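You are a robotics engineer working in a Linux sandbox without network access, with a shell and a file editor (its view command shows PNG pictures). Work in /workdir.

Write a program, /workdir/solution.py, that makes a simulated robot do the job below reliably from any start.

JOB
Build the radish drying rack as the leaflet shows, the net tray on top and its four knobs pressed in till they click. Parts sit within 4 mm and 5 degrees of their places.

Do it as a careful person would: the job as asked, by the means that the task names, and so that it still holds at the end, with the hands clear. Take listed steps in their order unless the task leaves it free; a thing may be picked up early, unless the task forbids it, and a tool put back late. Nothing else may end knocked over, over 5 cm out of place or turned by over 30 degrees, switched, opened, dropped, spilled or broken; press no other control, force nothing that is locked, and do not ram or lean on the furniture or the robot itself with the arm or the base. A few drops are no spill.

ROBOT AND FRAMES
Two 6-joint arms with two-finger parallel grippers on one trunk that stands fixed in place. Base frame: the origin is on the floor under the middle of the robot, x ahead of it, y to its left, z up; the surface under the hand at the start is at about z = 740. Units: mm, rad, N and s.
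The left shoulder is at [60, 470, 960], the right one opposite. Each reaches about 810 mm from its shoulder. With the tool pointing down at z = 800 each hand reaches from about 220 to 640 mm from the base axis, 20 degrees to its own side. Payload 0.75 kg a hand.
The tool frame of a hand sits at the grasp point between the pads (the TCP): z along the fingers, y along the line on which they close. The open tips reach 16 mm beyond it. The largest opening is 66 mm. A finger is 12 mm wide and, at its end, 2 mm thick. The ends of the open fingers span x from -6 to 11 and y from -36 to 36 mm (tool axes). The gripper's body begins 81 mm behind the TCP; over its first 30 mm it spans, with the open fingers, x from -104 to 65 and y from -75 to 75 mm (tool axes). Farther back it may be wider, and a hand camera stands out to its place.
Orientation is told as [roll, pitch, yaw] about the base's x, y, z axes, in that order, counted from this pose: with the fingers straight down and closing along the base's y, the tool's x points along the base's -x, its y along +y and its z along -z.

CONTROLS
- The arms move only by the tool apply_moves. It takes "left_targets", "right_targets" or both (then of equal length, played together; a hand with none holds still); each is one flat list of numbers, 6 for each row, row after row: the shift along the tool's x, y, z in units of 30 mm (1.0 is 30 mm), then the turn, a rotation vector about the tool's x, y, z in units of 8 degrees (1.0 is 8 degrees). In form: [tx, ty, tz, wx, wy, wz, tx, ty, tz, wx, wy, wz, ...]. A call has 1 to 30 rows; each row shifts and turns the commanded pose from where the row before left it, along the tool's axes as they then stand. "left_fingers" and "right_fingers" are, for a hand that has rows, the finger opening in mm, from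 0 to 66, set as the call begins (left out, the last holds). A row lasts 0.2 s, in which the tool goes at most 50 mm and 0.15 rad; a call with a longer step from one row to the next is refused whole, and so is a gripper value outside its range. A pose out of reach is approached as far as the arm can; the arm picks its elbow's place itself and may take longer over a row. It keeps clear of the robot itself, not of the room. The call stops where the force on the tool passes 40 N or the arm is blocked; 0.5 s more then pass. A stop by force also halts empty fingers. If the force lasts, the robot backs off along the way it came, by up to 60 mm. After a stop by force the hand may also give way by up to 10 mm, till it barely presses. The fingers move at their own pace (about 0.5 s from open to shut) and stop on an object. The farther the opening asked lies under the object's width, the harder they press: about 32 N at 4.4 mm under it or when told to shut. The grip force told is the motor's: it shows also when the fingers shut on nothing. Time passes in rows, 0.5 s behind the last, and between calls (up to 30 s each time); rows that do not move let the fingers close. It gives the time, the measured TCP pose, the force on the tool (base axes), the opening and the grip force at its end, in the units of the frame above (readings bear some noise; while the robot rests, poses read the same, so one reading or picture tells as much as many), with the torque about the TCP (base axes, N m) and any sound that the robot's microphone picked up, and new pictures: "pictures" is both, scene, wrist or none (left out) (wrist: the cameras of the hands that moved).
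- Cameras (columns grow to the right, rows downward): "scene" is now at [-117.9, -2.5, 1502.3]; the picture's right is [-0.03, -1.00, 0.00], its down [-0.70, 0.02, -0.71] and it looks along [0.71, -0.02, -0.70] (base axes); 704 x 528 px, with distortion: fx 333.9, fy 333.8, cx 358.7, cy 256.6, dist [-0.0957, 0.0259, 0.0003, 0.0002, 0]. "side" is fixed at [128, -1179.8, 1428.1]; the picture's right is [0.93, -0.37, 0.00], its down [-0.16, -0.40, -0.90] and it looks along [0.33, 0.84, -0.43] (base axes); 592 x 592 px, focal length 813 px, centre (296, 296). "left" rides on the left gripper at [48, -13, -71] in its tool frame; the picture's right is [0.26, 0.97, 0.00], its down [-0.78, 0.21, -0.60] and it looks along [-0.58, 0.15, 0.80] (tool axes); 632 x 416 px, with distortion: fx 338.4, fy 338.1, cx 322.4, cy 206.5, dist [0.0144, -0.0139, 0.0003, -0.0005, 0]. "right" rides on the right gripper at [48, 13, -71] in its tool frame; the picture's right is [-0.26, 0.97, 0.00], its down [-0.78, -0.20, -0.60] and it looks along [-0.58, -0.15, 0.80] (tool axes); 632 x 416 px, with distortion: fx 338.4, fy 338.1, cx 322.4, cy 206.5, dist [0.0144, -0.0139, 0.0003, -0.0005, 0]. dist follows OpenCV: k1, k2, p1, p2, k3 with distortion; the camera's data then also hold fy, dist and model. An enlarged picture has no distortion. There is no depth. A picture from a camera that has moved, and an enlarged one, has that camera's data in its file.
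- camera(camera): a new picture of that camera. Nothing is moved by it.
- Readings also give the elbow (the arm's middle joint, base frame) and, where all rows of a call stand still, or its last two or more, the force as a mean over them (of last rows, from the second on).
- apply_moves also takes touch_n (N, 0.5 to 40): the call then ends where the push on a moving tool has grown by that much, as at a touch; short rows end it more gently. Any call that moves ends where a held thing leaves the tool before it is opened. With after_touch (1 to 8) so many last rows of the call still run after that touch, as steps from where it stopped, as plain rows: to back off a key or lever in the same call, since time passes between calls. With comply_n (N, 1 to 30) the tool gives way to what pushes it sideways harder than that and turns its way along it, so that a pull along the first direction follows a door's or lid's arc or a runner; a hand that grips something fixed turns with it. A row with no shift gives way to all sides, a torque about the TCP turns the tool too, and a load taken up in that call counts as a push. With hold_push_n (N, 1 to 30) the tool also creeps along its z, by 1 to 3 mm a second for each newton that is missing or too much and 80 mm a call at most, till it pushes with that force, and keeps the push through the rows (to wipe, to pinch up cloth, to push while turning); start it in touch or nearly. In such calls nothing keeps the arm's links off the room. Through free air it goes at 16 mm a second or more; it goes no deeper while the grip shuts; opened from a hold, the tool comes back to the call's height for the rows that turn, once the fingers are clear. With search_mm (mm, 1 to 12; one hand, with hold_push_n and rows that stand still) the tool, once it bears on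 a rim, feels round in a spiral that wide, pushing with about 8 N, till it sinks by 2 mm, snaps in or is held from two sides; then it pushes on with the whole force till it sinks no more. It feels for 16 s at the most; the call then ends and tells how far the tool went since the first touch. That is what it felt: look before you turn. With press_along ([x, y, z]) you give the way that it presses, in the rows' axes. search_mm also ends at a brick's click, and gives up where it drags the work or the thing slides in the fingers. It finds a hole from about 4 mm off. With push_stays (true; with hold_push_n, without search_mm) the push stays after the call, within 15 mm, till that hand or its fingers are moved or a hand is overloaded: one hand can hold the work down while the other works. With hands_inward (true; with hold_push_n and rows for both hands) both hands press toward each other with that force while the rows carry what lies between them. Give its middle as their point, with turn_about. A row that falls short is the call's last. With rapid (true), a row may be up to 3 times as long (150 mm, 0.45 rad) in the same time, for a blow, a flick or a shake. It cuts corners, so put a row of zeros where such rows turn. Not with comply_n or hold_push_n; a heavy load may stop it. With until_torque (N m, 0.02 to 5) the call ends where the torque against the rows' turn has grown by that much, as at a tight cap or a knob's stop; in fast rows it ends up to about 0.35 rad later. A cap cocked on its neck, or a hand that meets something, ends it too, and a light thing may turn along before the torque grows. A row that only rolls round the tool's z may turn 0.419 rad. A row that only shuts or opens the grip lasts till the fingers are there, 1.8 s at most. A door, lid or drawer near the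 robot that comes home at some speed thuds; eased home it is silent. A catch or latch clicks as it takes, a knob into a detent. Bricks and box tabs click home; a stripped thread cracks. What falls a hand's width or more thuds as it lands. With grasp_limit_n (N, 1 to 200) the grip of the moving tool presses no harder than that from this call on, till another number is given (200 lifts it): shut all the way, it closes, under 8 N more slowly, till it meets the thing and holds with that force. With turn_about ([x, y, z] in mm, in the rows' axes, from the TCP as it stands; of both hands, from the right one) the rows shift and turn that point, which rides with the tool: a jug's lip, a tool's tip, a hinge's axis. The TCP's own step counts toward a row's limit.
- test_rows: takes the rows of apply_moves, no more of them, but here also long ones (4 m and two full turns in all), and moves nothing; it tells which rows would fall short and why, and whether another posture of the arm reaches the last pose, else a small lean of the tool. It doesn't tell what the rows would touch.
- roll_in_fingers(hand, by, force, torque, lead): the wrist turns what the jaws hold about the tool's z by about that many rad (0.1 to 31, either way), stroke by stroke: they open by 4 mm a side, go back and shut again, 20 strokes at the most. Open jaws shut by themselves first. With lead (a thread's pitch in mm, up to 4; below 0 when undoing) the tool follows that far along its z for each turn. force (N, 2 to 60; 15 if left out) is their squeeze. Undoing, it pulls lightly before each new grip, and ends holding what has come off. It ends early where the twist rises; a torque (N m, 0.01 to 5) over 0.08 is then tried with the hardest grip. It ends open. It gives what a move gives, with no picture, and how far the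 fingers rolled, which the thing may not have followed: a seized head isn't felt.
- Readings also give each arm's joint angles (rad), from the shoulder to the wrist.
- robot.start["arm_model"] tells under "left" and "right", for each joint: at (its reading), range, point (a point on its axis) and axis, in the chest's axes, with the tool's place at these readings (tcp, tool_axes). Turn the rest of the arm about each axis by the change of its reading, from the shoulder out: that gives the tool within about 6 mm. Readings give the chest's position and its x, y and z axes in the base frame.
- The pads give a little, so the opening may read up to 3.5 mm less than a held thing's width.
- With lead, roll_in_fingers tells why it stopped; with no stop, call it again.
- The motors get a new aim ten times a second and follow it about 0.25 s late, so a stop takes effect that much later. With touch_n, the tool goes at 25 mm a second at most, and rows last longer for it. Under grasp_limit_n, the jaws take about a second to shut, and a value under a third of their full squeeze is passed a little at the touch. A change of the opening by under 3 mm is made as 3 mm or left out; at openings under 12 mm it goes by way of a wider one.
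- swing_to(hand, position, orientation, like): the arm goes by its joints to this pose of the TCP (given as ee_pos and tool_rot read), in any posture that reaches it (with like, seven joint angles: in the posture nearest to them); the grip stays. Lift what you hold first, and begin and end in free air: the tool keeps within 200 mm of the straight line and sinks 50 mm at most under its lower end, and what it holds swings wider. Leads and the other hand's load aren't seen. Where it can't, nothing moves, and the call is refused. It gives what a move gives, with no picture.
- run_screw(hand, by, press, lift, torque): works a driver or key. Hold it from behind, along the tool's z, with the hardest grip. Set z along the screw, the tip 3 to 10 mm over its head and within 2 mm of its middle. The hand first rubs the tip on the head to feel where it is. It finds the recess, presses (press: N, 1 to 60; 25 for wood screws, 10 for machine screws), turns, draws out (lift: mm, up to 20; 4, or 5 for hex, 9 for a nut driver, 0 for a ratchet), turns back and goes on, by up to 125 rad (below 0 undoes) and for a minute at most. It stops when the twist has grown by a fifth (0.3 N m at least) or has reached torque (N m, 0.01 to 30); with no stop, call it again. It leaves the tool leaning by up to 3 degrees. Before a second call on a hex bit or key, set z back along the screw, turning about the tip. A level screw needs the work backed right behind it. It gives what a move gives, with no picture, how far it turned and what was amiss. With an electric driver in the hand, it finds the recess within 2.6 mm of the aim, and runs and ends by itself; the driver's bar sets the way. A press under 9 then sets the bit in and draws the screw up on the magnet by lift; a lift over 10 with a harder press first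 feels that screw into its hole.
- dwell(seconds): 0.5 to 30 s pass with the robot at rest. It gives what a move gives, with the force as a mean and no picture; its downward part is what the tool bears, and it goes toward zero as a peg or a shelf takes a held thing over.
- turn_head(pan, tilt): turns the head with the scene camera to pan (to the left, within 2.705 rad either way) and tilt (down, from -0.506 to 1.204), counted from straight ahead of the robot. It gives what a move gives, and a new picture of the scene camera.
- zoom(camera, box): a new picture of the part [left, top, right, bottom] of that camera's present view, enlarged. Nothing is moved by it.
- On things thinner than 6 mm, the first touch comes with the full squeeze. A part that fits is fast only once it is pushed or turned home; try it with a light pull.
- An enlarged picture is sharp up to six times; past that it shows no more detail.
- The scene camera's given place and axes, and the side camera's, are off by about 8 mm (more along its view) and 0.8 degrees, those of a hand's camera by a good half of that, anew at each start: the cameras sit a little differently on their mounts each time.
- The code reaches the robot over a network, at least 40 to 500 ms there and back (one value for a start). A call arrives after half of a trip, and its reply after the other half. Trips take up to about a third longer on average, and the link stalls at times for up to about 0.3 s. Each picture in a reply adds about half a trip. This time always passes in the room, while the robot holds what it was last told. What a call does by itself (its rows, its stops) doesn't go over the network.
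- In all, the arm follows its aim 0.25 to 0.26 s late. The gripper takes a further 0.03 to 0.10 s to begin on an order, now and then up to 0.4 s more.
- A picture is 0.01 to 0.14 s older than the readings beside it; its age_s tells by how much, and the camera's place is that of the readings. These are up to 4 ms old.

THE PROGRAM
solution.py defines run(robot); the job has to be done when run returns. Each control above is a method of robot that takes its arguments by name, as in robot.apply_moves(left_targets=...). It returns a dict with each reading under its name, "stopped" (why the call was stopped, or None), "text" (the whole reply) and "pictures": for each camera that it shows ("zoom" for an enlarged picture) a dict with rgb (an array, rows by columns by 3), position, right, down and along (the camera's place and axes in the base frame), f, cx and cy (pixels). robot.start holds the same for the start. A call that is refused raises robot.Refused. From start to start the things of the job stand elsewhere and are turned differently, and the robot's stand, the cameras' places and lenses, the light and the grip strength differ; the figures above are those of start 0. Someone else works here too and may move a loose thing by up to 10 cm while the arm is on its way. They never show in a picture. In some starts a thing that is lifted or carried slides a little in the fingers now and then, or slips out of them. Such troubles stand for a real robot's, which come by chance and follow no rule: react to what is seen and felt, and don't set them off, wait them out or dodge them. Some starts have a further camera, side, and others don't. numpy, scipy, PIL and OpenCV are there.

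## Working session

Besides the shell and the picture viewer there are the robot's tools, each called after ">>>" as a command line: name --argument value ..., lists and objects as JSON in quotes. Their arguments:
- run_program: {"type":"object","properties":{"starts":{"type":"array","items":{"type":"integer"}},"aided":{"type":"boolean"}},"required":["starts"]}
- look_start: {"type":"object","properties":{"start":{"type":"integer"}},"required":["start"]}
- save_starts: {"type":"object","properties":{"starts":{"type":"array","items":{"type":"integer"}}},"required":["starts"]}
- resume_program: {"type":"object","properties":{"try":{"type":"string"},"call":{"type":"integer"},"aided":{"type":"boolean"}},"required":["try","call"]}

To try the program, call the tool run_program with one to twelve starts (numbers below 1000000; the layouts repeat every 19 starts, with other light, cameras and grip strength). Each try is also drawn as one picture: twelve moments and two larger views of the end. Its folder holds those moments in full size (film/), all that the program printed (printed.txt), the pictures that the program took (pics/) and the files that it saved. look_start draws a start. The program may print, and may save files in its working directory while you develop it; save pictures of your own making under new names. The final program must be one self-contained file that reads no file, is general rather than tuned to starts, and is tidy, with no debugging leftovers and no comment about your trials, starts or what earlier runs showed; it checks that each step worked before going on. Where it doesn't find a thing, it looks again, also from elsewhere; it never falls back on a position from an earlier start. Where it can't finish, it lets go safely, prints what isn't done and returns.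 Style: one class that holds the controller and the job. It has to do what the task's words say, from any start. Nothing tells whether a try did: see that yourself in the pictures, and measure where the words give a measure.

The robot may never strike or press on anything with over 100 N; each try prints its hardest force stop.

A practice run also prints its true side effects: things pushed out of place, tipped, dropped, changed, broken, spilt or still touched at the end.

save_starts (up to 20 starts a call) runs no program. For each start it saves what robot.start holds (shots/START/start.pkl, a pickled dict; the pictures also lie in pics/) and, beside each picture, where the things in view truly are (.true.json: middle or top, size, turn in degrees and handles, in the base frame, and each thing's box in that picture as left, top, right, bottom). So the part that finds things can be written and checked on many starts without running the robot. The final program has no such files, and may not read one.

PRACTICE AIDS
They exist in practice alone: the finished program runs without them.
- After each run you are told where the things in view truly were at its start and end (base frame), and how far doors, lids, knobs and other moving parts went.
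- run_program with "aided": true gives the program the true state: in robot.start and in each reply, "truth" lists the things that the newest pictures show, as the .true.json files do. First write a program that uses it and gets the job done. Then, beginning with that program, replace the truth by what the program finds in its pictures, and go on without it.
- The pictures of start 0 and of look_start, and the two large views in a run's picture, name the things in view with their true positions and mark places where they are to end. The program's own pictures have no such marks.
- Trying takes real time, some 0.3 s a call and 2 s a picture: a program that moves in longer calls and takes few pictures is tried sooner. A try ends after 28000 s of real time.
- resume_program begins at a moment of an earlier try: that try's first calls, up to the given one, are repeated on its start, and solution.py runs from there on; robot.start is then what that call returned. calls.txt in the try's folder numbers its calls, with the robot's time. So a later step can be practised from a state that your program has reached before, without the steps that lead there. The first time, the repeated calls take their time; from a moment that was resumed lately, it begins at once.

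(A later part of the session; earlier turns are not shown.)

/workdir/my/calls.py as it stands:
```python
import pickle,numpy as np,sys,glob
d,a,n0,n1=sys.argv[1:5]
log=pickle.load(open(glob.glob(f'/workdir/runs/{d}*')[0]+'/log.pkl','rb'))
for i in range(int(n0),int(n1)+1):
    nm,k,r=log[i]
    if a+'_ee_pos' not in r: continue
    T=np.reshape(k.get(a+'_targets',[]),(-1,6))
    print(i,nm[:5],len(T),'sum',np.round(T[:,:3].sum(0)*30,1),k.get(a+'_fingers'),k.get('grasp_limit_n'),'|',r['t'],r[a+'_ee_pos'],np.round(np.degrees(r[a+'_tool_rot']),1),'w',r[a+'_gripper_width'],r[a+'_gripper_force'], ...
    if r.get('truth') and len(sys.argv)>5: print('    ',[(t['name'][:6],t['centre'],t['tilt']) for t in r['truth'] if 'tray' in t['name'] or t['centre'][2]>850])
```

```bash
cd /workdir && python my/calls.py 085_start45 right 56 64 | cut -c1-200; python my/calls.py 085_start156 left 85 92 | cut -c1-200; grep -c "lower False" runs/085_*/dbg.txt; grep -h "pressed" runs/085_*/dbg.txt | awk '{print $NF}' | sort -n | sed -n '1p;$p'; grep -h "NOT SEATED\|NO ROOM\|HEARD thud" runs/085_*/dbg.txt
```

```text
56 apply 2 sum [0. 0. 0.] 0 8 | 190.7 [349.3, 33.1, 760.3] [ -2.8  13.1 -53.4] w 23.1 7.3 F [-0.9, -0.9, -0.2] None None
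57 apply 2 sum [ 1.   2.9 -8. ] None None | 191.7 [350.9, 33.2, 766.5] [ -3.1  13.2 -53.3] w 23.1 6.8 F [-2.1, -3.0, -0.4] None None
58 apply 2 sum [  6.    0.1 -11.9] None None | 192.6 [351.3, 34.0, 774.0] [ -3.6  13.  -53.6] w 23.1 6.9 F [-1.2, -1.7, -1.2] None None
59 apply 5 sum [  4.3  -4.7 -18.1] None None | 194.2 [349.1, 32.6, 789.9] [ -3.6  12.8 -53.6] w 23.1 7.3 F [4.5, 4.4, -2.7] None None
60 apply 1 sum [0. 0. 0.] None None | 195.0 [349.0, 32.5, 790.1] [ -3.6  12.8 -53.6] w 23.1 6.9 F [3.2, 4.7, -1.3] None None
61 apply 30 sum [-275.  -116.2 -178.8] None None | 201.9 [516.3, -263.5, 918.0] [  0.1   8.8 -26.6] w 23.1 6.8 F [4.8, 2.4, -0.7] None None
62 apply 30 sum [ -33.8 -273.2  137.5] None None | 208.2 [451.4, -534.5, 790.5] [ 1.9 12.6  0. ] w 12.2 0.1 F [0.6, -0.4, 0.5] stopped in row 29 (right hand): the held thing left the tool; the command
63 apply 22 sum [  85.4 -150.3 -275.7] None None | 213.2 [395.4, -679.4, 1062.5] [  2.7  12.3 -21.1] w 0.2 0.1 F [1.5, 0.3, -2.1] None None
64 apply 2 sum [0. 0. 0.] 40 None | 214.4 [395.6, -679.4, 1063.1] [  2.8  12.2 -21.1] w 40.3 0.0 F [0.9, -0.1, -1.7] None None
85 apply 1 sum [-4.2 -0.1 -3.8] None None | 249.4 [657.7, 152.6, 755.0] [ -3.3 -37.5 -28.8] w 48.6 0.1 F [-4.4, 2.2, 0.8] None None
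86 apply 2 sum [0. 0. 0.] 0 8 | 251.4 [657.1, 151.5, 755.4] [ -3.2 -37.4 -28.7] w 33.0 6.0 F [-2.5, 1.1, 0.8] None None
87 apply 2 sum [-12.    0.9  -9.4] None None | 252.3 [657.1, 151.0, 758.8] [ -3.3 -36.4 -28.9] w 33.0 6.1 F [-0.2, -0.2, -0.7] None None
88 apply 2 sum [ -7.5   0.5 -10.7] None None | 253.3 [659.2, 149.6, 772.2] [ -3.4 -37.  -29. ] w 33.0 7.0 F [4.9, -3.1, -2.0] None None
89 apply 4 sum [ -5.7  -0.1 -12.2] None None | 254.7 [656.7, 151.5, 785.2] [ -3.5 -37.  -29. ] w 32.6 6.6 F [5.8, -2.1, -1.7] None None
90 apply 1 sum [0. 0. 0.] None None | 255.5 [656.7, 151.6, 785.2] [ -3.5 -37.  -29. ] w 32.6 6.1 F [6.3, -2.8, -2.4] None None
91 apply 30 sum [  65.   177.5 -202.1] None None | 259.5 [663.9, 148.3, 872.8] [ -3.7 -37.8 -29.2] w 0.0 11.0 F [-2.9, 1.3, -0.2] stopped in row 6 (left hand): the held thing left the tool; the comman
92 apply 2 sum [0. 0. 0.] 40 None | 260.7 [663.7, 147.8, 873.0] [ -3.9 -37.9 -29.1] w 40.1 0.0 F [-0.6, 1.0, 0.0] None None
runs/085_start115/dbg.txt:1
runs/085_start124/dbg.txt:2
runs/085_start147/dbg.txt:0
runs/085_start152/dbg.txt:2
runs/085_start153/dbg.txt:5
runs/085_start154/dbg.txt:1
runs/085_start155/dbg.txt:6
runs/085_start156/dbg.txt:2
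runs/085_start157/dbg.txt:2
runs/085_start158/dbg.txt:8
runs/085_start159/dbg.txt:1
runs/085_start45/dbg.txt:5
9.3
25.7
[62 208s] HEARD thud
```

```bash
cd /workdir && cat src/0_head.py src/a_geometry.py src/e_arms.py src/f_room.py
```

```text
"""Builds the radish drying rack: drip tray, posts, slatted tray, posts, net tray, knobs.

The parts are found by fitting their shapes to the edges in the pictures. Lengths are in mm,
angles in rad unless a name or a note says degrees.
"""

import contextlib
import itertools
from types import SimpleNamespace

import cv2
import numpy as np
from scipy.optimize import least_squares
from scipy.spatial import ConvexHull, KDTree
from scipy.spatial.transform import Rotation

TABLE_Z = 740.0


# ---------------------------------------------------------------- poses

UP = np.array([0.0, 0.0, 1.0])
TOOL_DOWN = np.diag([-1.0, 1.0, -1.0])


def pose(place=(0, 0, 0), turn=None):
    """A 4 x 4 pose from a place and a rotation matrix."""
    T = np.eye(4)
    T[:3, 3] = place
    if turn is not None:
        T[:3, :3] = turn
    return T


def inverse(T):
    return pose(-T[:3, :3].T @ T[:3, 3], T[:3, :3].T)


def carry(T, points):
    """Points of the frame T, told in the frame that T is told in."""
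    return np.asarray(points, float) @ T[:3, :3].T + T[:3, 3]


def rotation(vector):
    return cv2.Rodrigues(np.asarray(vector, float))[0]


def rotation_vector(R):
    return Rotation.from_matrix(R).as_rotvec()


def about_z(angle):
    c, s = np.cos(angle), np.sin(angle)
    return np.array([[c, -s, 0], [s, c, 0], [0, 0, 1]])


def about_y(angle):
    c, s = np.cos(angle), np.sin(angle)
    return np.array([[c, 0, s], [0, 1, 0], [-s, 0, c]])


def twist(step):
    """The pose for a shift and a rotation vector."""
    return pose(step[:3], rotation(step[3:]))


def untwist(T):
    return np.r_[T[:3, 3], rotation_vector(T[:3, :3])]


def shifted(T, by):
    return pose(T[:3, 3] + by, T[:3, :3])


def unit(v):
    return v / np.maximum(np.linalg.norm(v, axis=-1, keepdims=True), 1e-9)


def wrap(angle):
    return (angle + np.pi) % (2 * np.pi) - np.pi


def bearing(v):
    return np.arctan2(v[1], v[0])


def angle_between(a, b):
    """In degrees."""
    return np.degrees(np.arccos(np.clip(unit(a) @ unit(b), -1, 1)))


def spread(shift, turn):
    """Six standard deviations from millimetres and degrees (one number or three each)."""
    return np.r_[np.ones(3) * shift, np.radians(np.ones(3) * turn)] + 1e-6


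def frame(T, parent=None, shape=None, **more):
    """A node of the scene, equal only to itself: a pose in its parent's frame, and perhaps a shape."""
    return SimpleNamespace(identity=object(), T=T, parent=parent, shape=shape, **more)


def world(node):
    return node.T if node.parent is None else world(node.parent) @ node.T


def lineage(node):
    return [] if node is None else [node] + lineage(node.parent)


def family(nodes, elder):
    """Of these nodes, the elder and all that it bears."""
    return [node for node in nodes if elder in lineage(node)]


def place_of(node):
    return world(node)[:3, 3]


def attach(node, parent):
    """Hangs a node on another parent without moving it."""
    T = world(node)
    node.parent, node.T = parent, T if parent is None else inverse(world(parent)) @ T


# ---------------------------------------------------------------- arms and hands

UPPER_ARM, UPPER_BEND, FOREARM, HAND_LENGTH = 305.86, 0.196, 300.0, 199.8
JOINT_LOW = np.array([-1.9, -1.5, 0.6, -2.6, 0.22, -2.98])
JOINT_HIGH = np.array([1.9, 1.22, 2.95, 2.6, 2.12, 2.98])
FRICTION = np.array([1.5, 4.5, 6.0, 2.0, 2.0, 2.0]) / 1000  # how far an aim runs ahead of its joint, unloaded
STIFFNESS = np.array([230, 230, 230, 45, 45, 45]) * 1e3  # N mm per rad
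LINK_WEIGHTS = np.array([10.9, 11.0, 5.15])  # N, as if at the elbow, the wrist and the TCP
EASY_LOAD = 13.2e3  # N mm; with an eighth more the shoulder can no longer lift
SHIFT_GRID = np.array(list(itertools.product(range(-4, 5), repeat=3)), float)
ERROR_SPREAD = np.r_[np.full(6, 0.05), spread(12, 1.2), spread(1, 0.3)]
MOUNTS = {"left": (48, -12.7, -70, -0.544, -0.4181, 1.2642),
          "right": (48, 12.7, -70, -0.4479, -0.5822, 1.7592)}
HAND_BODY = [block((-28, 28), (-75, 75), (-115, -78), DARK), block((-112, 0), (-32, 32), (-160, -86), DARK),
             hull([(x, y, z) for x, z in ((25, -70), (57, -66), (66, -78), (25, -115)) for y in (-26, 26)], DARK),
             block((-38, 38), (-45, 45), (-225, -110), DARK)]


def finger_shape(side):
    blade = [(x, y, 16.2) for x in (-1.55, 8.36) for y in (0, 2)]
    blade += [(x, y, -39.7) for x, y in ((21.1, 5.46), (19.67, 26.3), (-21.43, 5.46), (-20.43, 26.3))]
    knuckle = [(x, y, z) for y in (5.5, 30)
               for x, z in ((19.6, -36.7), (28.6, -45.7), (32.6, -53.7), (29.6, -65), (-22.4, -39.7), (-30.4, -65))]
    return shape([], [hull(np.multiply(blade, (1, side, 1)), DARK)], [hull(np.multiply(knuckle, (1, side, 1)), DARK)])


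def make_arm(name):
    """An arm: its joints as read (q) and as commanded (aim), its errors, and the nodes of its hand."""
    side = 1 if name == "left" else -1
    hand = frame(np.eye(4))
    return SimpleNamespace(
        name=name, side=side, shoulder=np.array([60.0, 470 * side, 960]), hand=hand, held=None, fumbled=False,
        q=None, aim=None, way=np.zeros(6), sag=np.zeros(6), width=66.0, force=np.zeros(3),
        errors=np.zeros(18), slack=np.eye(4), sightings=[], camera=frame(twist(np.array(MOUNTS[name])), hand),
        body=frame(np.eye(4), hand, shape(hidden=HAND_BODY), kind="hand"),
        fingers=[frame(np.eye(4), hand, finger_shape(s), kind="finger") for s in (-1, 1)])


def elbow_and_wrist(q):
    """Their places, seen from the shoulder."""
    upper, fore = q[1] + UPPER_BEND, q[1] + q[2]
    elbow = UPPER_ARM * np.array([np.sin(upper), 0, np.cos(upper)])
    return np.array([elbow, elbow + FOREARM * np.array([np.sin(fore), 0, np.cos(fore)])]) @ about_z(q[0]).T


def forward(q):
    """The tool's pose, seen from the shoulder."""
    R = about_z(q[0]) @ about_y(q[1] + q[2]) @ about_z(q[3]) @ about_y(q[4]) @ about_z(q[5])
    return pose(elbow_and_wrist(q)[1] + HAND_LENGTH * R[:, 2], R)


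def backward(T):
    """The joints for a tool pose seen from the shoulder, elbow up; None if it lies too far."""
    wrist = T[:3, 3] - HAND_LENGTH * T[:3, 2]
    out, span = np.hypot(*wrist[:2]), np.linalg.norm(wrist)
    cosine = (UPPER_ARM ** 2 + span ** 2 - FOREARM ** 2) / (2 * UPPER_ARM * span)
    if cosine > 1:
        return None
    upper = np.arctan2(out, wrist[2]) - np.arccos(cosine)
    fore = np.arctan2(out - UPPER_ARM * np.sin(upper), wrist[2] - UPPER_ARM * np.cos(upper))
    M = (about_z(bearing(wrist)) @ about_y(fore)).T @ T[:3, :3]
    return np.array([bearing(wrist), upper - UPPER_BEND, fore - upper + UPPER_BEND, np.arctan2(M[1, 2], M[0, 2]),
                     np.arccos(np.clip(M[2, 2], -1, 1)), np.arctan2(M[2, 1], -M[2, 0])])


def shifted_aim(aim, by):
    """The joint aim for a commanded pose that is shifted without a turn."""
    found = backward(shifted(forward(aim), by))
    if found is None:
        raise RuntimeError("an arm cannot reach")
    return aim + wrap(found - aim)


def jacobian(q):
    """How the tool shifts and turns, in base axes, with each joint."""
    T = forward(q)
    moved = [forward(q + step) for step in 1e-5 * np.eye(6)]
    return 1e5 * np.array([np.r_[M[:3, 3] - T[:3, 3], rotation_vector(M[:3, :3] @ T[:3, :3].T)] for M in moved]).T


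def modelled_pose(arm, q, errors):
    """Where the hand truly is at these readings, given the errors of the joints, the base and the tool."""
    return shifted(twist(errors[6:12]) @ forward(q + errors[:6]) @ twist(errors[12:]), arm.shoulder)


def hand_pose(arm, q):
    return modelled_pose(arm, q, arm.errors) @ arm.slack


def keep_pose(arm):
    """Takes the hand's pose as it was just seen to be the true one for the readings near by."""
    arm.slack = inverse(modelled_pose(arm, arm.q, arm.errors)) @ arm.hand.T


def joints_for(arm, T, margin=0.0):
    """The readings that truly put the hand at T; None if they lie beyond the limits less a margin."""
    errors = arm.errors
    q = backward(inverse(twist(errors[6:12])) @ shifted(T, -arm.shoulder) @ inverse(twist(errors[12:]) @ arm.slack))
    if q is None:
        return None
    q = wrap(q - errors[:6])
    return q if np.all((q > JOINT_LOW + margin) & (q < JOINT_HIGH - margin)) else None


def learn_errors(arm):
    """Fits the arm's errors to the poses in which its camera has seen the hand."""
    def misses(x):
        return np.concatenate([untwist(inverse(modelled_pose(arm, q, x * ERROR_SPREAD)) @ T) / doubt
                               for q, T, doubt in arm.sightings] + [x])

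    result = least_squares(misses, arm.errors / ERROR_SPREAD, loss="soft_l1", f_scale=2.5, max_nfev=12)
    arm.errors = result.x * ERROR_SPREAD


def shoulder_load(q, load):
    """The torque on the shoulder from the weight of the arm, and of a load that has its pose in the hand."""
    T, outward = forward(q), about_z(q[0])[:, 0]
    torque = LINK_WEIGHTS @ np.vstack([elbow_and_wrist(q), T[:3, 3]]) @ outward
    return torque + (WEIGHTS[load.kind] * carry(T, load.T[:3, 3]) @ outward if load else 0)


def friction(arm, q):
    """The joints' friction at q; the shoulder's grows with its load."""
    return FRICTION + (0, 0.26 * shoulder_load(q, arm.held) / STIFFNESS[1], 0, 0, 0, 0)


def aim_for(arm, q):
    """The aims that bring the joints to q, on the way that they are going."""
    return q + FRICTION + friction(arm, q) * (arm.way - 1) + arm.sag


def give_way(way, step, band):
    """What joints do when their aims step: how far they move, and how far they then pull against their friction."""
    strain = way * band + step
    return strain - np.clip(strain, -band, band), np.clip(strain / band, -1, 1)


def shift_for(arm, q, way, point, goal, height_weight, caution):
    """The shift of the command that brings a point of the hand nearest to goal, whichever joints stick.

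    The more caution, the less the shift differs from the way to goal itself.
    """
    here = carry(hand_pose(arm, q), point)
    motion = 1e5 * np.array([carry(hand_pose(arm, q + step), point) - here for step in 1e-5 * np.eye(6)])
    steps = np.linalg.inv(jacobian(q))[:, :3].T
    best = miss = goal - here
    bands = np.outer((0.75, 1.25), friction(arm, q))
    for size in (4.5, 1.2, 0.3):
        shifts = best + size * SHIFT_GRID
        cost = (caution * (shifts - miss) ** 2).sum(1)
        for band in bands:
            cost += (((give_way(way, shifts @ steps, band)[0] @ motion - miss) * (1, 1, height_weight)) ** 2).sum(1)
        best = shifts[cost.argmin()]
    return best


def leaning(heading, tilt, roll=0.0):
    """A tool that points down and leans its tips toward heading, the camera behind them; degrees of tilt and roll."""
    return about_z(heading) @ about_y(np.pi - np.radians(tilt)) @ about_z(np.radians(roll))


def rows_between(aims):
    """The rows of apply_moves that take the commanded pose through these joint aims."""
    poses = [forward(aim) for aim in aims]
    steps = [untwist(inverse(A) @ B) for A, B in zip(poses, poses[1:])]
    return np.array(steps) / np.r_[np.full(3, 30), np.full(3, np.radians(8))]


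def joint_line(start, end, step, eased=True):
    """Joint vectors from start (left out) to end, with the tool going step mm a row at most."""
    A, B = forward(start), forward(end)
    length = max(np.abs(end - start)[:3].max() * 400, np.linalg.norm(B[:3, 3] - A[:3, 3]))
    count = int(max(length / step, np.abs(end - start).max() / 0.12)) + 1
    while True:
        share = np.arange(count + 1) / count
        share = 0.2 * share + 0.4 * (1 - np.cos(np.pi * share)) if eased else share
        path = start + np.outer(share, end - start)
        shift, turn = np.linalg.norm(rows_between(path).reshape(-1, 2, 3), axis=2).max(0)
        excess = max(shift * 30 / step, turn / 0.88)
        if excess <= 1:
            return list(path[1:])
        count = int(count * excess) + 1


# ---------------------------------------------------------------- room to move

SAFE_GAP = 25.0
PLATFORM = np.array([(x, y, z) for y in range(-700, 701, 14)
                     for x, z in ((190, 790), (190, 820), (190, 850), (160, 850), (130, 850), (100, 850))], float)


def obstacles(things, fence):
    """Points that the arms keep clear of."""
    return np.concatenate([PLATFORM, fence, skins(things)])


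def fence_round(cells):
    """Points that wall in these cells of the plan, as far as they lie at the back of the table."""
    rim = PLAN[cells & grown(~cells, CELL) & (PLAN[..., 0] > 600)][::3]
    return np.concatenate([np.c_[rim, np.full(len(rim), TABLE_Z + height)] for height in range(10, 280, 24)])


def clearance(arm, q, points, width, load=None, low=False):
    """The least gap from the arm at q and its load to the points or the table; if low, the tips may near the table."""
    T = hand_pose(arm, q)
    solids = [(solid, T) for solid in HAND_BODY]
    for side, finger in zip((-1, 1), arm.fingers):
        solids += [(solid, T @ pose((0, side * width / 2, 0))) for solid in finger.shape.solids]
    gaps = [carry(P, edges)[..., 2].min() - TABLE_Z for (_, edges, _), P in solids]
    if low:
        gaps[len(HAND_BODY):] = [13 + 3.3 * gap for gap in gaps[len(HAND_BODY):]]
    if load is not None:
        solids.append((BOXES[load.kind], T @ load.T))
        gaps.append(carry(T @ load.T, SKINS[load.kind])[:, 2].min() - TABLE_Z)
    elbow, wrist = arm.shoulder + elbow_and_wrist(q)
    along = ((points - elbow) @ (wrist - elbow) / FOREARM ** 2).clip(0, 1)
    gaps.append(np.linalg.norm(points - elbow - np.outer(along, wrist - elbow), axis=1).min() - 45)
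    points = points[np.linalg.norm(points - T[:3, 3], axis=1) < 280]
    if len(points):
        for (planes, _, _), P in solids:
            normals = planes[:, :3] @ P[:3, :3].T
            gaps.append((normals @ points.T + (planes[:, 3] - normals @ P[:3, 3])[:, None]).max(0).min())
    return min(gaps)


def raised(arm, q, level, pull):
    """The joints for the same hand, lifted to a level and drawn toward the shoulder, further if need be."""
    T = hand_pose(arm, q)
    inward = unit((arm.shoulder - T[:3, 3]) * (1, 1, 0))
    for more in range(0, 200, 30):
        found = joints_for(arm, shifted(T, max(0, level - T[2, 3]) * UP + (pull + more) * inward))
        if found is not None:
            return found
    return q


def route(arm, goal, points):
    """A path of joint vectors to goal, as low and direct as the points allow; None if all would touch."""
    def gap(q):
        return clearance(arm, q, points, arm.width, arm.held)

    ends = [(hand_pose(arm, q)[:3, 3], gap(q)) for q in (arm.q, goal)]
    low = min(place[2] for place, _ in ends)
    detours = sorted(itertools.product(range(0, 361, 40), (0, 70, 140)), key=lambda d: d[0] + 1.3 * d[1])
    best, best_lack = None, 0.7 * SAFE_GAP
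    for lift, pull in detours:
        stops = [arm.q] + [raised(arm, q, low + lift, pull) for q in (arm.q, goal)] + [goal]
        lack = 0.0
        for q in (q for a, b in zip(stops, stops[1:]) for q in joint_line(a, b, 22, eased=False)):
            place = hand_pose(arm, q)[:3, 3]
            wanted = min([SAFE_GAP] + [free + 0.2 * np.linalg.norm(place - end) - 3 for end, free in ends])
            found = gap(q)
            lack = max(lack, SAFE_GAP * (wanted - found) / max(wanted, 4.0))
            if lack >= best_lack:
                break
        if lack < best_lack:
            best, best_lack = stops, lack
        if lack <= 0:
            break
    if best is None:
        return None
    step = 22 if arm.held and arm.held.kind not in TRAYS else 38  # a round part that falls at speed rolls far
    return [q for a, b in zip(best, best[1:]) if np.abs(a - b).max() > 1e-4 for q in joint_line(a, b, step)] + [goal]
```

```bash
cd /workdir && cat src/b_shapes.py src/c_vision.py; cat build.py
```

```text
# ---------------------------------------------------------------- shapes

TABLE, BAMBOO, BROWN, BOARD, HOLE, METAL, NET, RED, DARK, ROOM = range(10)
COLOURS = np.array([(95, 118, 135), (175, 140, 85), (135, 90, 60), (88, 60, 48), (42, 24, 14),
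                    (160, 160, 158), (55, 115, 70), (155, 40, 35), (36, 36, 36), (165, 162, 152)], float)


def lathe(profile, x=0.0, y=0.0):
    """Bands of a turned solid; the profile's (radius, z, material) run upward along its outside."""
    return [(x, y, r0, z0, r1, z1, m) for (r0, z0, m), (r1, z1, _) in zip(profile, profile[1:])]


def hull(corners, material):
    """A convex solid: its face planes, its edges and its material."""
    corners = np.array(corners, float)
    solid = ConvexHull(corners)
    planes, edges = solid.equations, []
    for face, neighbours in enumerate(solid.neighbors):
        for k, other in enumerate(neighbours):
            if other > face and planes[face, :3] @ planes[other, :3] < 0.99:
                edges.append(corners[np.delete(solid.simplices[face], k)])
    return np.unique(planes.round(6), axis=0), np.array(edges), material


def block(xs, ys, zs, material):
    return hull(list(itertools.product(xs, ys, zs)), material)


def shape(bands=(), hulls=(), hidden=(), fine=()):
    """A shape of turned bands and convex solids; hidden solids give no edges, fine ones a few from near by."""
    bands = np.array(bands, float).reshape(-1, 7)
    rings = np.unique(np.r_[bands[:, :4], bands[:, [0, 1, 4, 5]]], axis=0)
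    rings = rings[rings[:, 2] > 0]
    solids = [*hulls, *hidden, *fine]
    rim = np.c_[rings[:, 2], rings[:, 2], 0 * rings[:, 2]]
    extent = np.concatenate([rings[:, [0, 1, 3]] - rim, rings[:, [0, 1, 3]] + rim]
                            + [edges.reshape(-1, 3) for _, edges, _ in solids])
    lines, details = (np.concatenate([np.zeros((0, 2, 3))] + [solid[1] for solid in some]) for some in (hulls, fine))
    return SimpleNamespace(bands=bands, rings=rings, lines=lines, details=details, solids=solids,
                           low=extent.min(0), high=extent.max(0))


def cast_shape(form, origin, rays):
    """Distance, material and normal where unit rays from origin first meet a shape."""
    count = len(rays)
    reach, material, normal = np.full(count, np.inf), np.zeros(count, int), np.zeros((count, 3))
    every = np.arange(count)

    def take(t, m, n):
        nearer = t < reach
        reach[nearer], material[nearer], normal[nearer] = t[nearer], m[nearer], n[nearer]

    if len(form.bands):
        x, y, r0, z0, r1, z1, kind = form.bands.T
        ox, oy, oz = origin[0] - x, origin[1] - y, origin[2] - z0
        dx, dy, dz = rays[:, :1], rays[:, 1:2], rays[:, 2:]
        flat = z0 == z1
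        slope = (r1 - r0) / np.where(flat, 1, z1 - z0)
        radius = r0 + slope * oz
        a = dx * dx + dy * dy - (slope * dz) ** 2
        b = ox * dx + oy * dy - radius * slope * dz
        root = np.sqrt(b * b - a * (ox * ox + oy * oy - radius ** 2))
        t = np.where(flat, -oz / dz, (-b - np.sign(z1 - z0) * root) / a)
        px, py = ox + t * dx, oy + t * dy
        r = np.hypot(px, py)
        share = np.where(flat, (r - r0) / (r1 - r0), (oz + t * dz) / (z1 - z0))
        t = np.where((t > 0) & (share >= 0) & (share <= 1), t, np.inf)
        k = t.argmin(1)
        out = (z1 - z0)[k] / r[every, k]
        take(t[every, k], kind[k].astype(int),
             unit(np.c_[px[every, k] * out, py[every, k] * out, (r0 - r1)[k]]))
    for planes, _, kind in form.solids:
        rate = rays @ planes[:, :3].T
        t = -(planes[:, :3] @ origin + planes[:, 3]) / rate
        entries = np.where(rate < 0, t, -np.inf)
        k = entries.argmax(1)
        entry = entries[every, k]
        hit = (entry > 0) & (entry < np.where(rate > 0, t, np.inf).min(1))
        take(np.where(hit, entry, np.inf), np.full(count, kind), planes[k, :3])
    return reach, material, normal


def cast(things, origin, rays):
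    """As cast_shape for a whole scene on the table; also tells which thing is met (-1: none)."""
    with np.errstate(all="ignore"):
        reach = np.where(rays[:, 2] < 0, (TABLE_Z - 3 - origin[2]) / rays[:, 2], 1e6)
        material, normal = np.full(len(rays), TABLE), np.tile(UP, (len(rays), 1))
        owner = np.full(len(rays), -1)
        for number, thing in enumerate(things):
            T, form = world(thing), thing.shape
            start, local = carry(inverse(T), origin), rays @ T[:3, :3]
            a, b = (form.low - 0.1 - start) / local, (form.high + 0.1 - start) / local
            near = np.flatnonzero(np.maximum(np.minimum(a, b).max(1), 0) < np.maximum(a, b).min(1))
            if len(near):
                t, m, n = cast_shape(form, start, local[near])
                nearer = t < np.where(owner[near] < 0, np.inf, reach[near])
                k = near[nearer]
                reach[k], material[k], owner[k] = t[nearer], m[nearer], number
                normal[k] = n[nearer] @ T[:3, :3].T
    return reach, material, normal, owner


def outline(form, eye, pitch):
    """Points and tangents along a shape's edges and silhouettes, pitch radians apart for the eye."""
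    x, y, r0, z0, r1, z1, _ = form.bands[form.bands[:, 3] < form.bands[:, 5]].T
    ex, ey = eye[0] - x, eye[1] - y
    cosine = (r0 + (r1 - r0) / (z1 - z0) * (eye[2] - z0)) / np.maximum(np.hypot(ex, ey), 1e-6)
    lines = [form.lines]
    for side in (1, -1):
        phi = np.arctan2(ey, ex) + side * np.arccos(np.clip(cosine, -1, 1))
        ends = [np.c_[x + r * np.cos(phi), y + r * np.sin(phi), z] for r, z in ((r0, z0), (r1, z1))]
        lines.append(np.stack(ends, 1)[np.abs(cosine) < 1])
    spaced = [(line, pitch) for line in np.concatenate(lines)]
    spaced += [(line, 4 * pitch) for line in form.details if np.linalg.norm(eye) < 350]
    points, tangents = [np.zeros((0, 3))], [np.zeros((0, 3))]
    for (a, b), gap in spaced:
        count = int(round(np.linalg.norm(b - a) / (gap * np.linalg.norm((a + b) / 2 - eye))))
        points.append(a + np.outer((np.arange(count) + 0.5) / max(count, 1), b - a))
        tangents.append(np.tile(unit(b - a), (count, 1)))
    for x, y, r, z in form.rings:
        count = max(6, int(3 * np.pi * r / (pitch * np.linalg.norm(eye - (x, y, z)))))
        phi = (np.arange(count) + 0.3) * 2 * np.pi / count
        points.append(np.c_[x + r * np.cos(phi), y + r * np.sin(phi), np.full(count, z)])
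        tangents.append(np.c_[-np.sin(phi), np.cos(phi), np.zeros(count)])
    return np.concatenate(points), np.concatenate(tangents)


# ---------------------------------------------------------------- pictures

TINT = np.array([[1 / 6, 1 / 6, 1 / 6], [1, -1, 0], [0, 1, -1]], np.float32)


def tint(rgb):
    """Log brightness and two log colour ratios: steps in these hardly depend on the light."""
    return np.log(np.asarray(rgb, np.float32) + 8) @ TINT.T


def make_view(picture, camera):
    """A picture without distortion, with its lens, taken from the node camera."""
    f, cx, cy = picture["f"], picture["cx"] - 0.5, picture["cy"] - 0.5
    rgb = np.ascontiguousarray(picture["rgb"])
    lens = np.array([[f, 0, cx], [0, f, cy], [0, 0, 1]])
    if picture.get("dist") is not None:
        raw = np.array([[f, 0, cx], [0, picture.get("fy", f), cy], [0, 0, 1]])
        rgb = cv2.undistort(rgb, raw, np.asarray(picture["dist"], float), None, lens)
    rgb = cv2.GaussianBlur(rgb.astype(np.float32), (0, 0), 0.6)
    return SimpleNamespace(rgb=rgb, f=f, centre=np.array([cx, cy]), camera=camera,
                           size=np.array(rgb.shape[1::-1]))


def stitch(tiles):
    """One picture from enlarged pictures of the same camera."""
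    f = max(tile["f"] for tile in tiles)
    spans = [(np.array([(0, 0), tile["rgb"].shape[1::-1]]) - (tile["cx"], tile["cy"])) * f / tile["f"]
             for tile in tiles]
    low, high = np.min(spans, (0, 1)), np.max(spans, (0, 1))
    size = (high - low).astype(int)
    rgb = np.zeros((size[1], size[0], 3), np.uint8)
    for tile, (corner, _) in zip(tiles, spans):
        scale = f / tile["f"]
        warp = np.c_[scale * np.eye(2), corner - low + (scale - 1) / 2]
        cv2.warpAffine(np.ascontiguousarray(tile["rgb"]), warp, tuple(size), rgb, borderMode=cv2.BORDER_TRANSPARENT)
    return {"rgb": rgb, "f": f, "cx": -low[0], "cy": -low[1]}


def camera_pose(picture):
    axes = np.column_stack([picture["right"], picture["down"], picture["along"]])
    return pose(picture["position"], Rotation.from_matrix(axes).as_matrix())


def project(view, points):
    """Pixels of points in the base frame; what lies behind the camera falls far outside."""
    local = carry(inverse(world(view.camera)), points)
    pixels = view.centre + view.f * local[..., :2] / np.maximum(local[..., 2:], 1e-3)
    return np.where(local[..., 2:] > 5, pixels, -1e4)


def sight_rays(view, pixels):
    local = np.c_[(pixels - view.centre) / view.f, np.ones(len(pixels))]
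    return unit(local @ world(view.camera)[:3, :3].T)


def inside(view, pixels, margin=3):
    return np.all((pixels > margin) & (pixels < view.size - 1 - margin), axis=-1)


def sample(image, pixels):
    """Values of an image at a two-dimensional array of pixels."""
    return cv2.remap(image, pixels.astype(np.float32), None, cv2.INTER_LINEAR,
                     borderMode=cv2.BORDER_REPLICATE)


def visible_edges(view, things, wanted, pitch=6):
    """For each wanted thing, the edge points that should show in a view and the step across each."""
    eye = place_of(view.camera)
    found = []
    for thing in wanted:
        T = world(thing)
        points, tangents = outline(thing.shape, carry(inverse(T), eye), pitch / view.f)
        pixels = project(view, carry(T, points))
        keep = inside(view, pixels)
        if keep.any():
            along = unit(project(view, carry(T, (points + 0.1 * tangents)[keep])) - pixels[keep])
            found.append((thing, points[keep], pixels[keep], along[:, ::-1] * (1, -1),
                          np.linalg.norm(carry(T, points[keep]) - eye, axis=1)))
    if not found:
        return []
    pixels, across, distance = (np.concatenate([f[k] for f in found]) for k in (2, 3, 4))
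    clear = cast(things, eye, sight_rays(view, pixels))[0] > distance - 1.0
    rays = sight_rays(view, np.concatenate([pixels[clear] + k * across[clear] for k in (-1.6, 1.6, -0.4, 0.4)]))
    reach, material, normal, owner = cast(things, eye, rays)
    material[(owner < 0) & (np.abs(eye + reach[:, None] * rays)[:, :2].max(1) > 900)] = ROOM
    looks = tint(COLOURS[material] * (0.62 + 0.38 * normal[:, 2:].clip(0, 1))).reshape(4, -1, 3)
    steps = np.zeros((len(pixels), 3), np.float32)
    step = looks[1] - looks[0]
    alone = np.linalg.norm(looks[3] - looks[2] - step, axis=1) < 0.1 + 0.25 * np.linalg.norm(step, axis=1)
    plain = (material.reshape(4, -1)[0] == BAMBOO) & (material.reshape(4, -1)[1] == BAMBOO)
    steps[clear] = step * (alone & ~plain)[:, None]
    groups, first = [], 0
    for thing, points, _, normals, _ in found:
        step = steps[first:first + len(points)]
        first += len(points)
        keep = np.linalg.norm(step, axis=1) > 0.16
        trust = np.ones_like(step)  # where the colours differ clearly, brightness counts little
        trust[:, 0] = np.interp(np.linalg.norm(step[:, 1:], axis=1), (0.25, 0.45), (1, 0.2))
        if keep.any():
            groups.append(SimpleNamespace(view=view, thing=thing, points=points[keep], across=normals[keep],
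                                          step=(step * trust)[keep], trust=trust[keep, None]))
    return groups


def edge_pixels(group):
    return project(group.view, carry(world(group.thing), group.points))


def find_edges(group, reach):
    """Looks across each edge for its step, up to reach pixels off; sets where, and how surely."""
    pixels, count = edge_pixels(group), len(group.points)
    offsets = np.arange(-reach - 3, reach + 4)
    along = group.across[:, None, ::-1] * (1, -1)
    line = pixels[:, None] + offsets[:, None] * group.across[:, None]
    profile = sum(sample(group.view.rgb, line + k * along) for k in (-1.5, 0, 1.5)) / 3
    looks, size = tint(profile), np.linalg.norm(group.step, axis=1)[:, None]
    change = group.trust * (looks[:, 4:] + looks[:, 3:-1] - looks[:, 1:-3] - looks[:, :-4]) / 2
    match = np.einsum("nsc,nc->ns", change, group.step) / size
    score = match * (match / np.maximum(np.linalg.norm(change, axis=2), 1e-6)).clip(0) ** 2 / size
    peak = (score[:, 1:-1] >= score[:, :-2]) & (score[:, 1:-1] >= score[:, 2:])
    score = np.minimum(score[:, 1:-1] * peak, 0.7) / 0.7
    best = (score * (1 - 0.5 * np.abs(offsets[3:-3]) / (reach + 1))).argmax(1)
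    every = np.arange(count)
    window = profile[every[:, None], best[:, None] + np.arange(7)]
    slope = np.einsum("nsc,nc->ns", np.diff(window, axis=1), window[:, 5] - window[:, 1])
    slope = (slope - 0.3 * slope[:, 1:5].max(1, keepdims=True)).clip(0) * (0, 1, 1, 1, 1, 0)
    offset = offsets[best + 3] + slope @ (np.arange(6) - 2.5) / np.maximum(slope.sum(1), 1e-6)
    group.found = pixels + offset[:, None] * group.across
    group.weight = np.where(score[every, best] > 0.25, score[every, best], 0) * inside(group.view, group.found)


def edge_motion(group, nodes):
    """How the edge pixels move with a small twist of each node: points x 2 x 6 per node."""
    camera = world(group.view.camera)
    points = carry(world(group.thing), group.points)
    x, y, z = carry(inverse(camera), points).T
    lens = np.stack([np.c_[1 / z, 0 * z, -x / z ** 2], np.c_[0 * z, 1 / z, -y / z ** 2]], 1)
    lens = group.view.f * lens @ camera[:3, :3].T
    motion = np.zeros((len(points), 2, 6 * len(nodes)))
    for k, node in enumerate(nodes):
        sign = (node in lineage(group.thing)) - (node in lineage(group.view.camera))
        if sign:
            T = world(node)
            shift = sign * lens @ T[:3, :3]
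            motion[:, :, 6 * k:6 * k + 3] = shift
            motion[:, :, 6 * k + 3:6 * k + 6] = np.cross(carry(inverse(T), points)[:, None], shift)
    return motion


def edge_gaps(group):
    return np.einsum("nc,nc->n", group.found - edge_pixels(group), group.across)


def likely_steps(groups, nodes, sigma, count=3):
    """Searches the nodes' doubt for the twists that lay the most edges on steps in the pictures."""
    skip = max(1, sum(len(g.points) for g in groups) // 250)
    motion = np.concatenate([edge_motion(g, nodes)[::skip] for g in groups]) * sigma
    _, strength, ways = np.linalg.svd(motion.reshape(-1, len(sigma)), full_matrices=False)
    strength = strength[:3] / np.sqrt(len(motion))
    if strength[0] < 2:
        return [np.zeros(len(sigma))]
    cell = max(2.5, (np.prod(np.maximum(5 * strength, 2.5)) / 6000) ** (1 / 3))
    axes = [np.arange(-int(2.6 * s / cell), int(2.6 * s / cell) + 1) * cell / max(s, 1e-6) for s in strength]
    grid = np.array(list(itertools.product(*axes)))
    grid = grid[np.linalg.norm(grid, axis=1) < 3.0]
    shifts = np.einsum("nck,gk->ngc", motion @ ways[:3].T, grid)
    score, first, blurred = np.zeros(len(grid)), 0, {}
    for g in groups:
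        if id(g.view) not in blurred:
            blurred[id(g.view)] = tint(cv2.GaussianBlur(g.view.rgb, (0, 0), cell / 2.5))
        pixels, step, across = edge_pixels(g)[::skip], g.step[::skip], g.across[::skip, None]
        at = pixels[:, None] + shifts[first:first + len(pixels)]
        first += len(pixels)
        looks = blurred[id(g.view)]
        change = g.trust[::skip] * (sample(looks, at + cell * across) - sample(looks, at - cell * across))
        size = np.linalg.norm(step, axis=1)[:, None]
        match = np.einsum("ngc,nc->ng", change, step) / size
        score += ((match / np.maximum(0.6 * size, np.linalg.norm(change, axis=2))).clip(0) ** 2).sum(0)
    score *= 1 - 0.02 * (grid ** 2).sum(1)
    steps = []
    while len(steps) < count and score.max() > 0:
        best = score.argmax()
        steps.append(grid[best] @ ways[:3] * sigma)
        apart = np.linalg.norm((grid - grid[best]) * strength, axis=1) > 3 * cell
        score = score * apart * (score > 0.75 * score[best])
    return steps or [np.zeros(len(sigma))]


def refine(groups, nodes, priors, sigma, reaches):
    """Draws the nodes' poses onto the edges found, with ever shorter reach."""
    information = np.eye(len(sigma))
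    for reach in reaches:
        for group in groups:
            find_edges(group, reach)
        slopes = np.concatenate([np.einsum("nck,nc->nk", edge_motion(g, nodes), g.across) for g in groups])
        slopes *= sigma
        sure = np.concatenate([g.weight for g in groups])
        gaps = np.concatenate([edge_gaps(g) for g in groups])
        off = np.concatenate([untwist(inverse(prior) @ n.T) for n, prior in zip(nodes, priors)]) / sigma
        step = np.zeros(len(sigma))
        for scale in (0.6, 0.4, 0.3, 0.3):
            weight = sure / (1 + ((gaps - slopes @ step) / (scale * reach)) ** 2) ** 2 / (1 + reach / 2) ** 2
            information = slopes.T @ (weight[:, None] * slopes) + np.eye(len(sigma))
            step = np.linalg.solve(information, slopes.T @ (weight * gaps) - off)
        for k, node in enumerate(nodes):
            node.T = node.T @ twist((step * sigma)[6 * k:6 * k + 6])
    return np.sqrt(np.diag(np.linalg.inv(information))) * sigma


def agreement(groups, things=None, within=1.3):
    """The share of these things' (or all) edge points that lie on edges found, and their number."""
    good = [(g.weight > 0) & (np.abs(edge_gaps(g)) < within) for g in groups if things is None or g.thing in things]
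    good = np.concatenate(good + [np.zeros(0, bool)])
    return (good.mean() if len(good) else 0.0), len(good)


def fit(views, things, free, wanted=None, search=True):
    """Moves the free nodes, pairs of node and spread, till the wanted things lie on the pictures.

    Gives the edges with what was found for them, and the doubt that is left for each node.
    """
    nodes, sigma = [node for node, _ in free], np.concatenate([s for _, s in free])
    priors = [node.T for node in nodes]

    def edges(pitch):
        return [g for v in views for g in visible_edges(v, things, things if wanted is None else wanted, pitch)]

    groups = edges(10)
    if not groups:
        return [], sigma.reshape(-1, 6)
    results = []
    for step in likely_steps(groups, nodes, sigma) if search else [0 * sigma]:
        for k, node in enumerate(nodes):
            node.T = priors[k] @ twist(step[6 * k:6 * k + 6])
        refine(groups, nodes, priors, sigma, (10, 7, 4, 3))
        results.append((agreement(groups)[0], [node.T for node in nodes]))
    for node, T in zip(nodes, max(results, key=lambda result: result[0])[1]):
        node.T = T
    groups = edges(6)
    if not groups:
        return [], sigma.reshape(-1, 6)
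    return groups, refine(groups, nodes, priors, sigma, (5, 3, 2, 2)).reshape(-1, 6)


import sys,glob
parts=sorted(glob.glob('/workdir/src/*.py'))
s=''.join(open(p).read() for p in parts)
for extra in sys.argv[1:]: s+='\n\n'+open(f'/workdir/dev/{extra}.py').read()
open('/workdir/solution.py','w').write(s.rstrip('\n')+'\n')
compile(s,'solution.py','exec');print(len(s.splitlines()),'lines')
```

```bash
cd /workdir && python build.py && cp solution.py my/final_v1.py && awk 'length>120' solution.py | wc -l; grep -n -i "truth\|pickle\|open(\|dbg\|imwrite\|print(" solution.py; grep -c "^class " solution.py; python -c "import solution; print(solution.run)"; md5sum solution.py
```

```text
2164 lines
0
2147:                    print("The rack is built and its four knobs have clicked.")
2160:        print(f"Not done: {', '.join(name for name, _ in STEPS[self.step:])} ({trouble}).")
1
<function run at 0x7f468e6d0fe0>
a48bd21790370c25f1721c177e292106  solution.py
```

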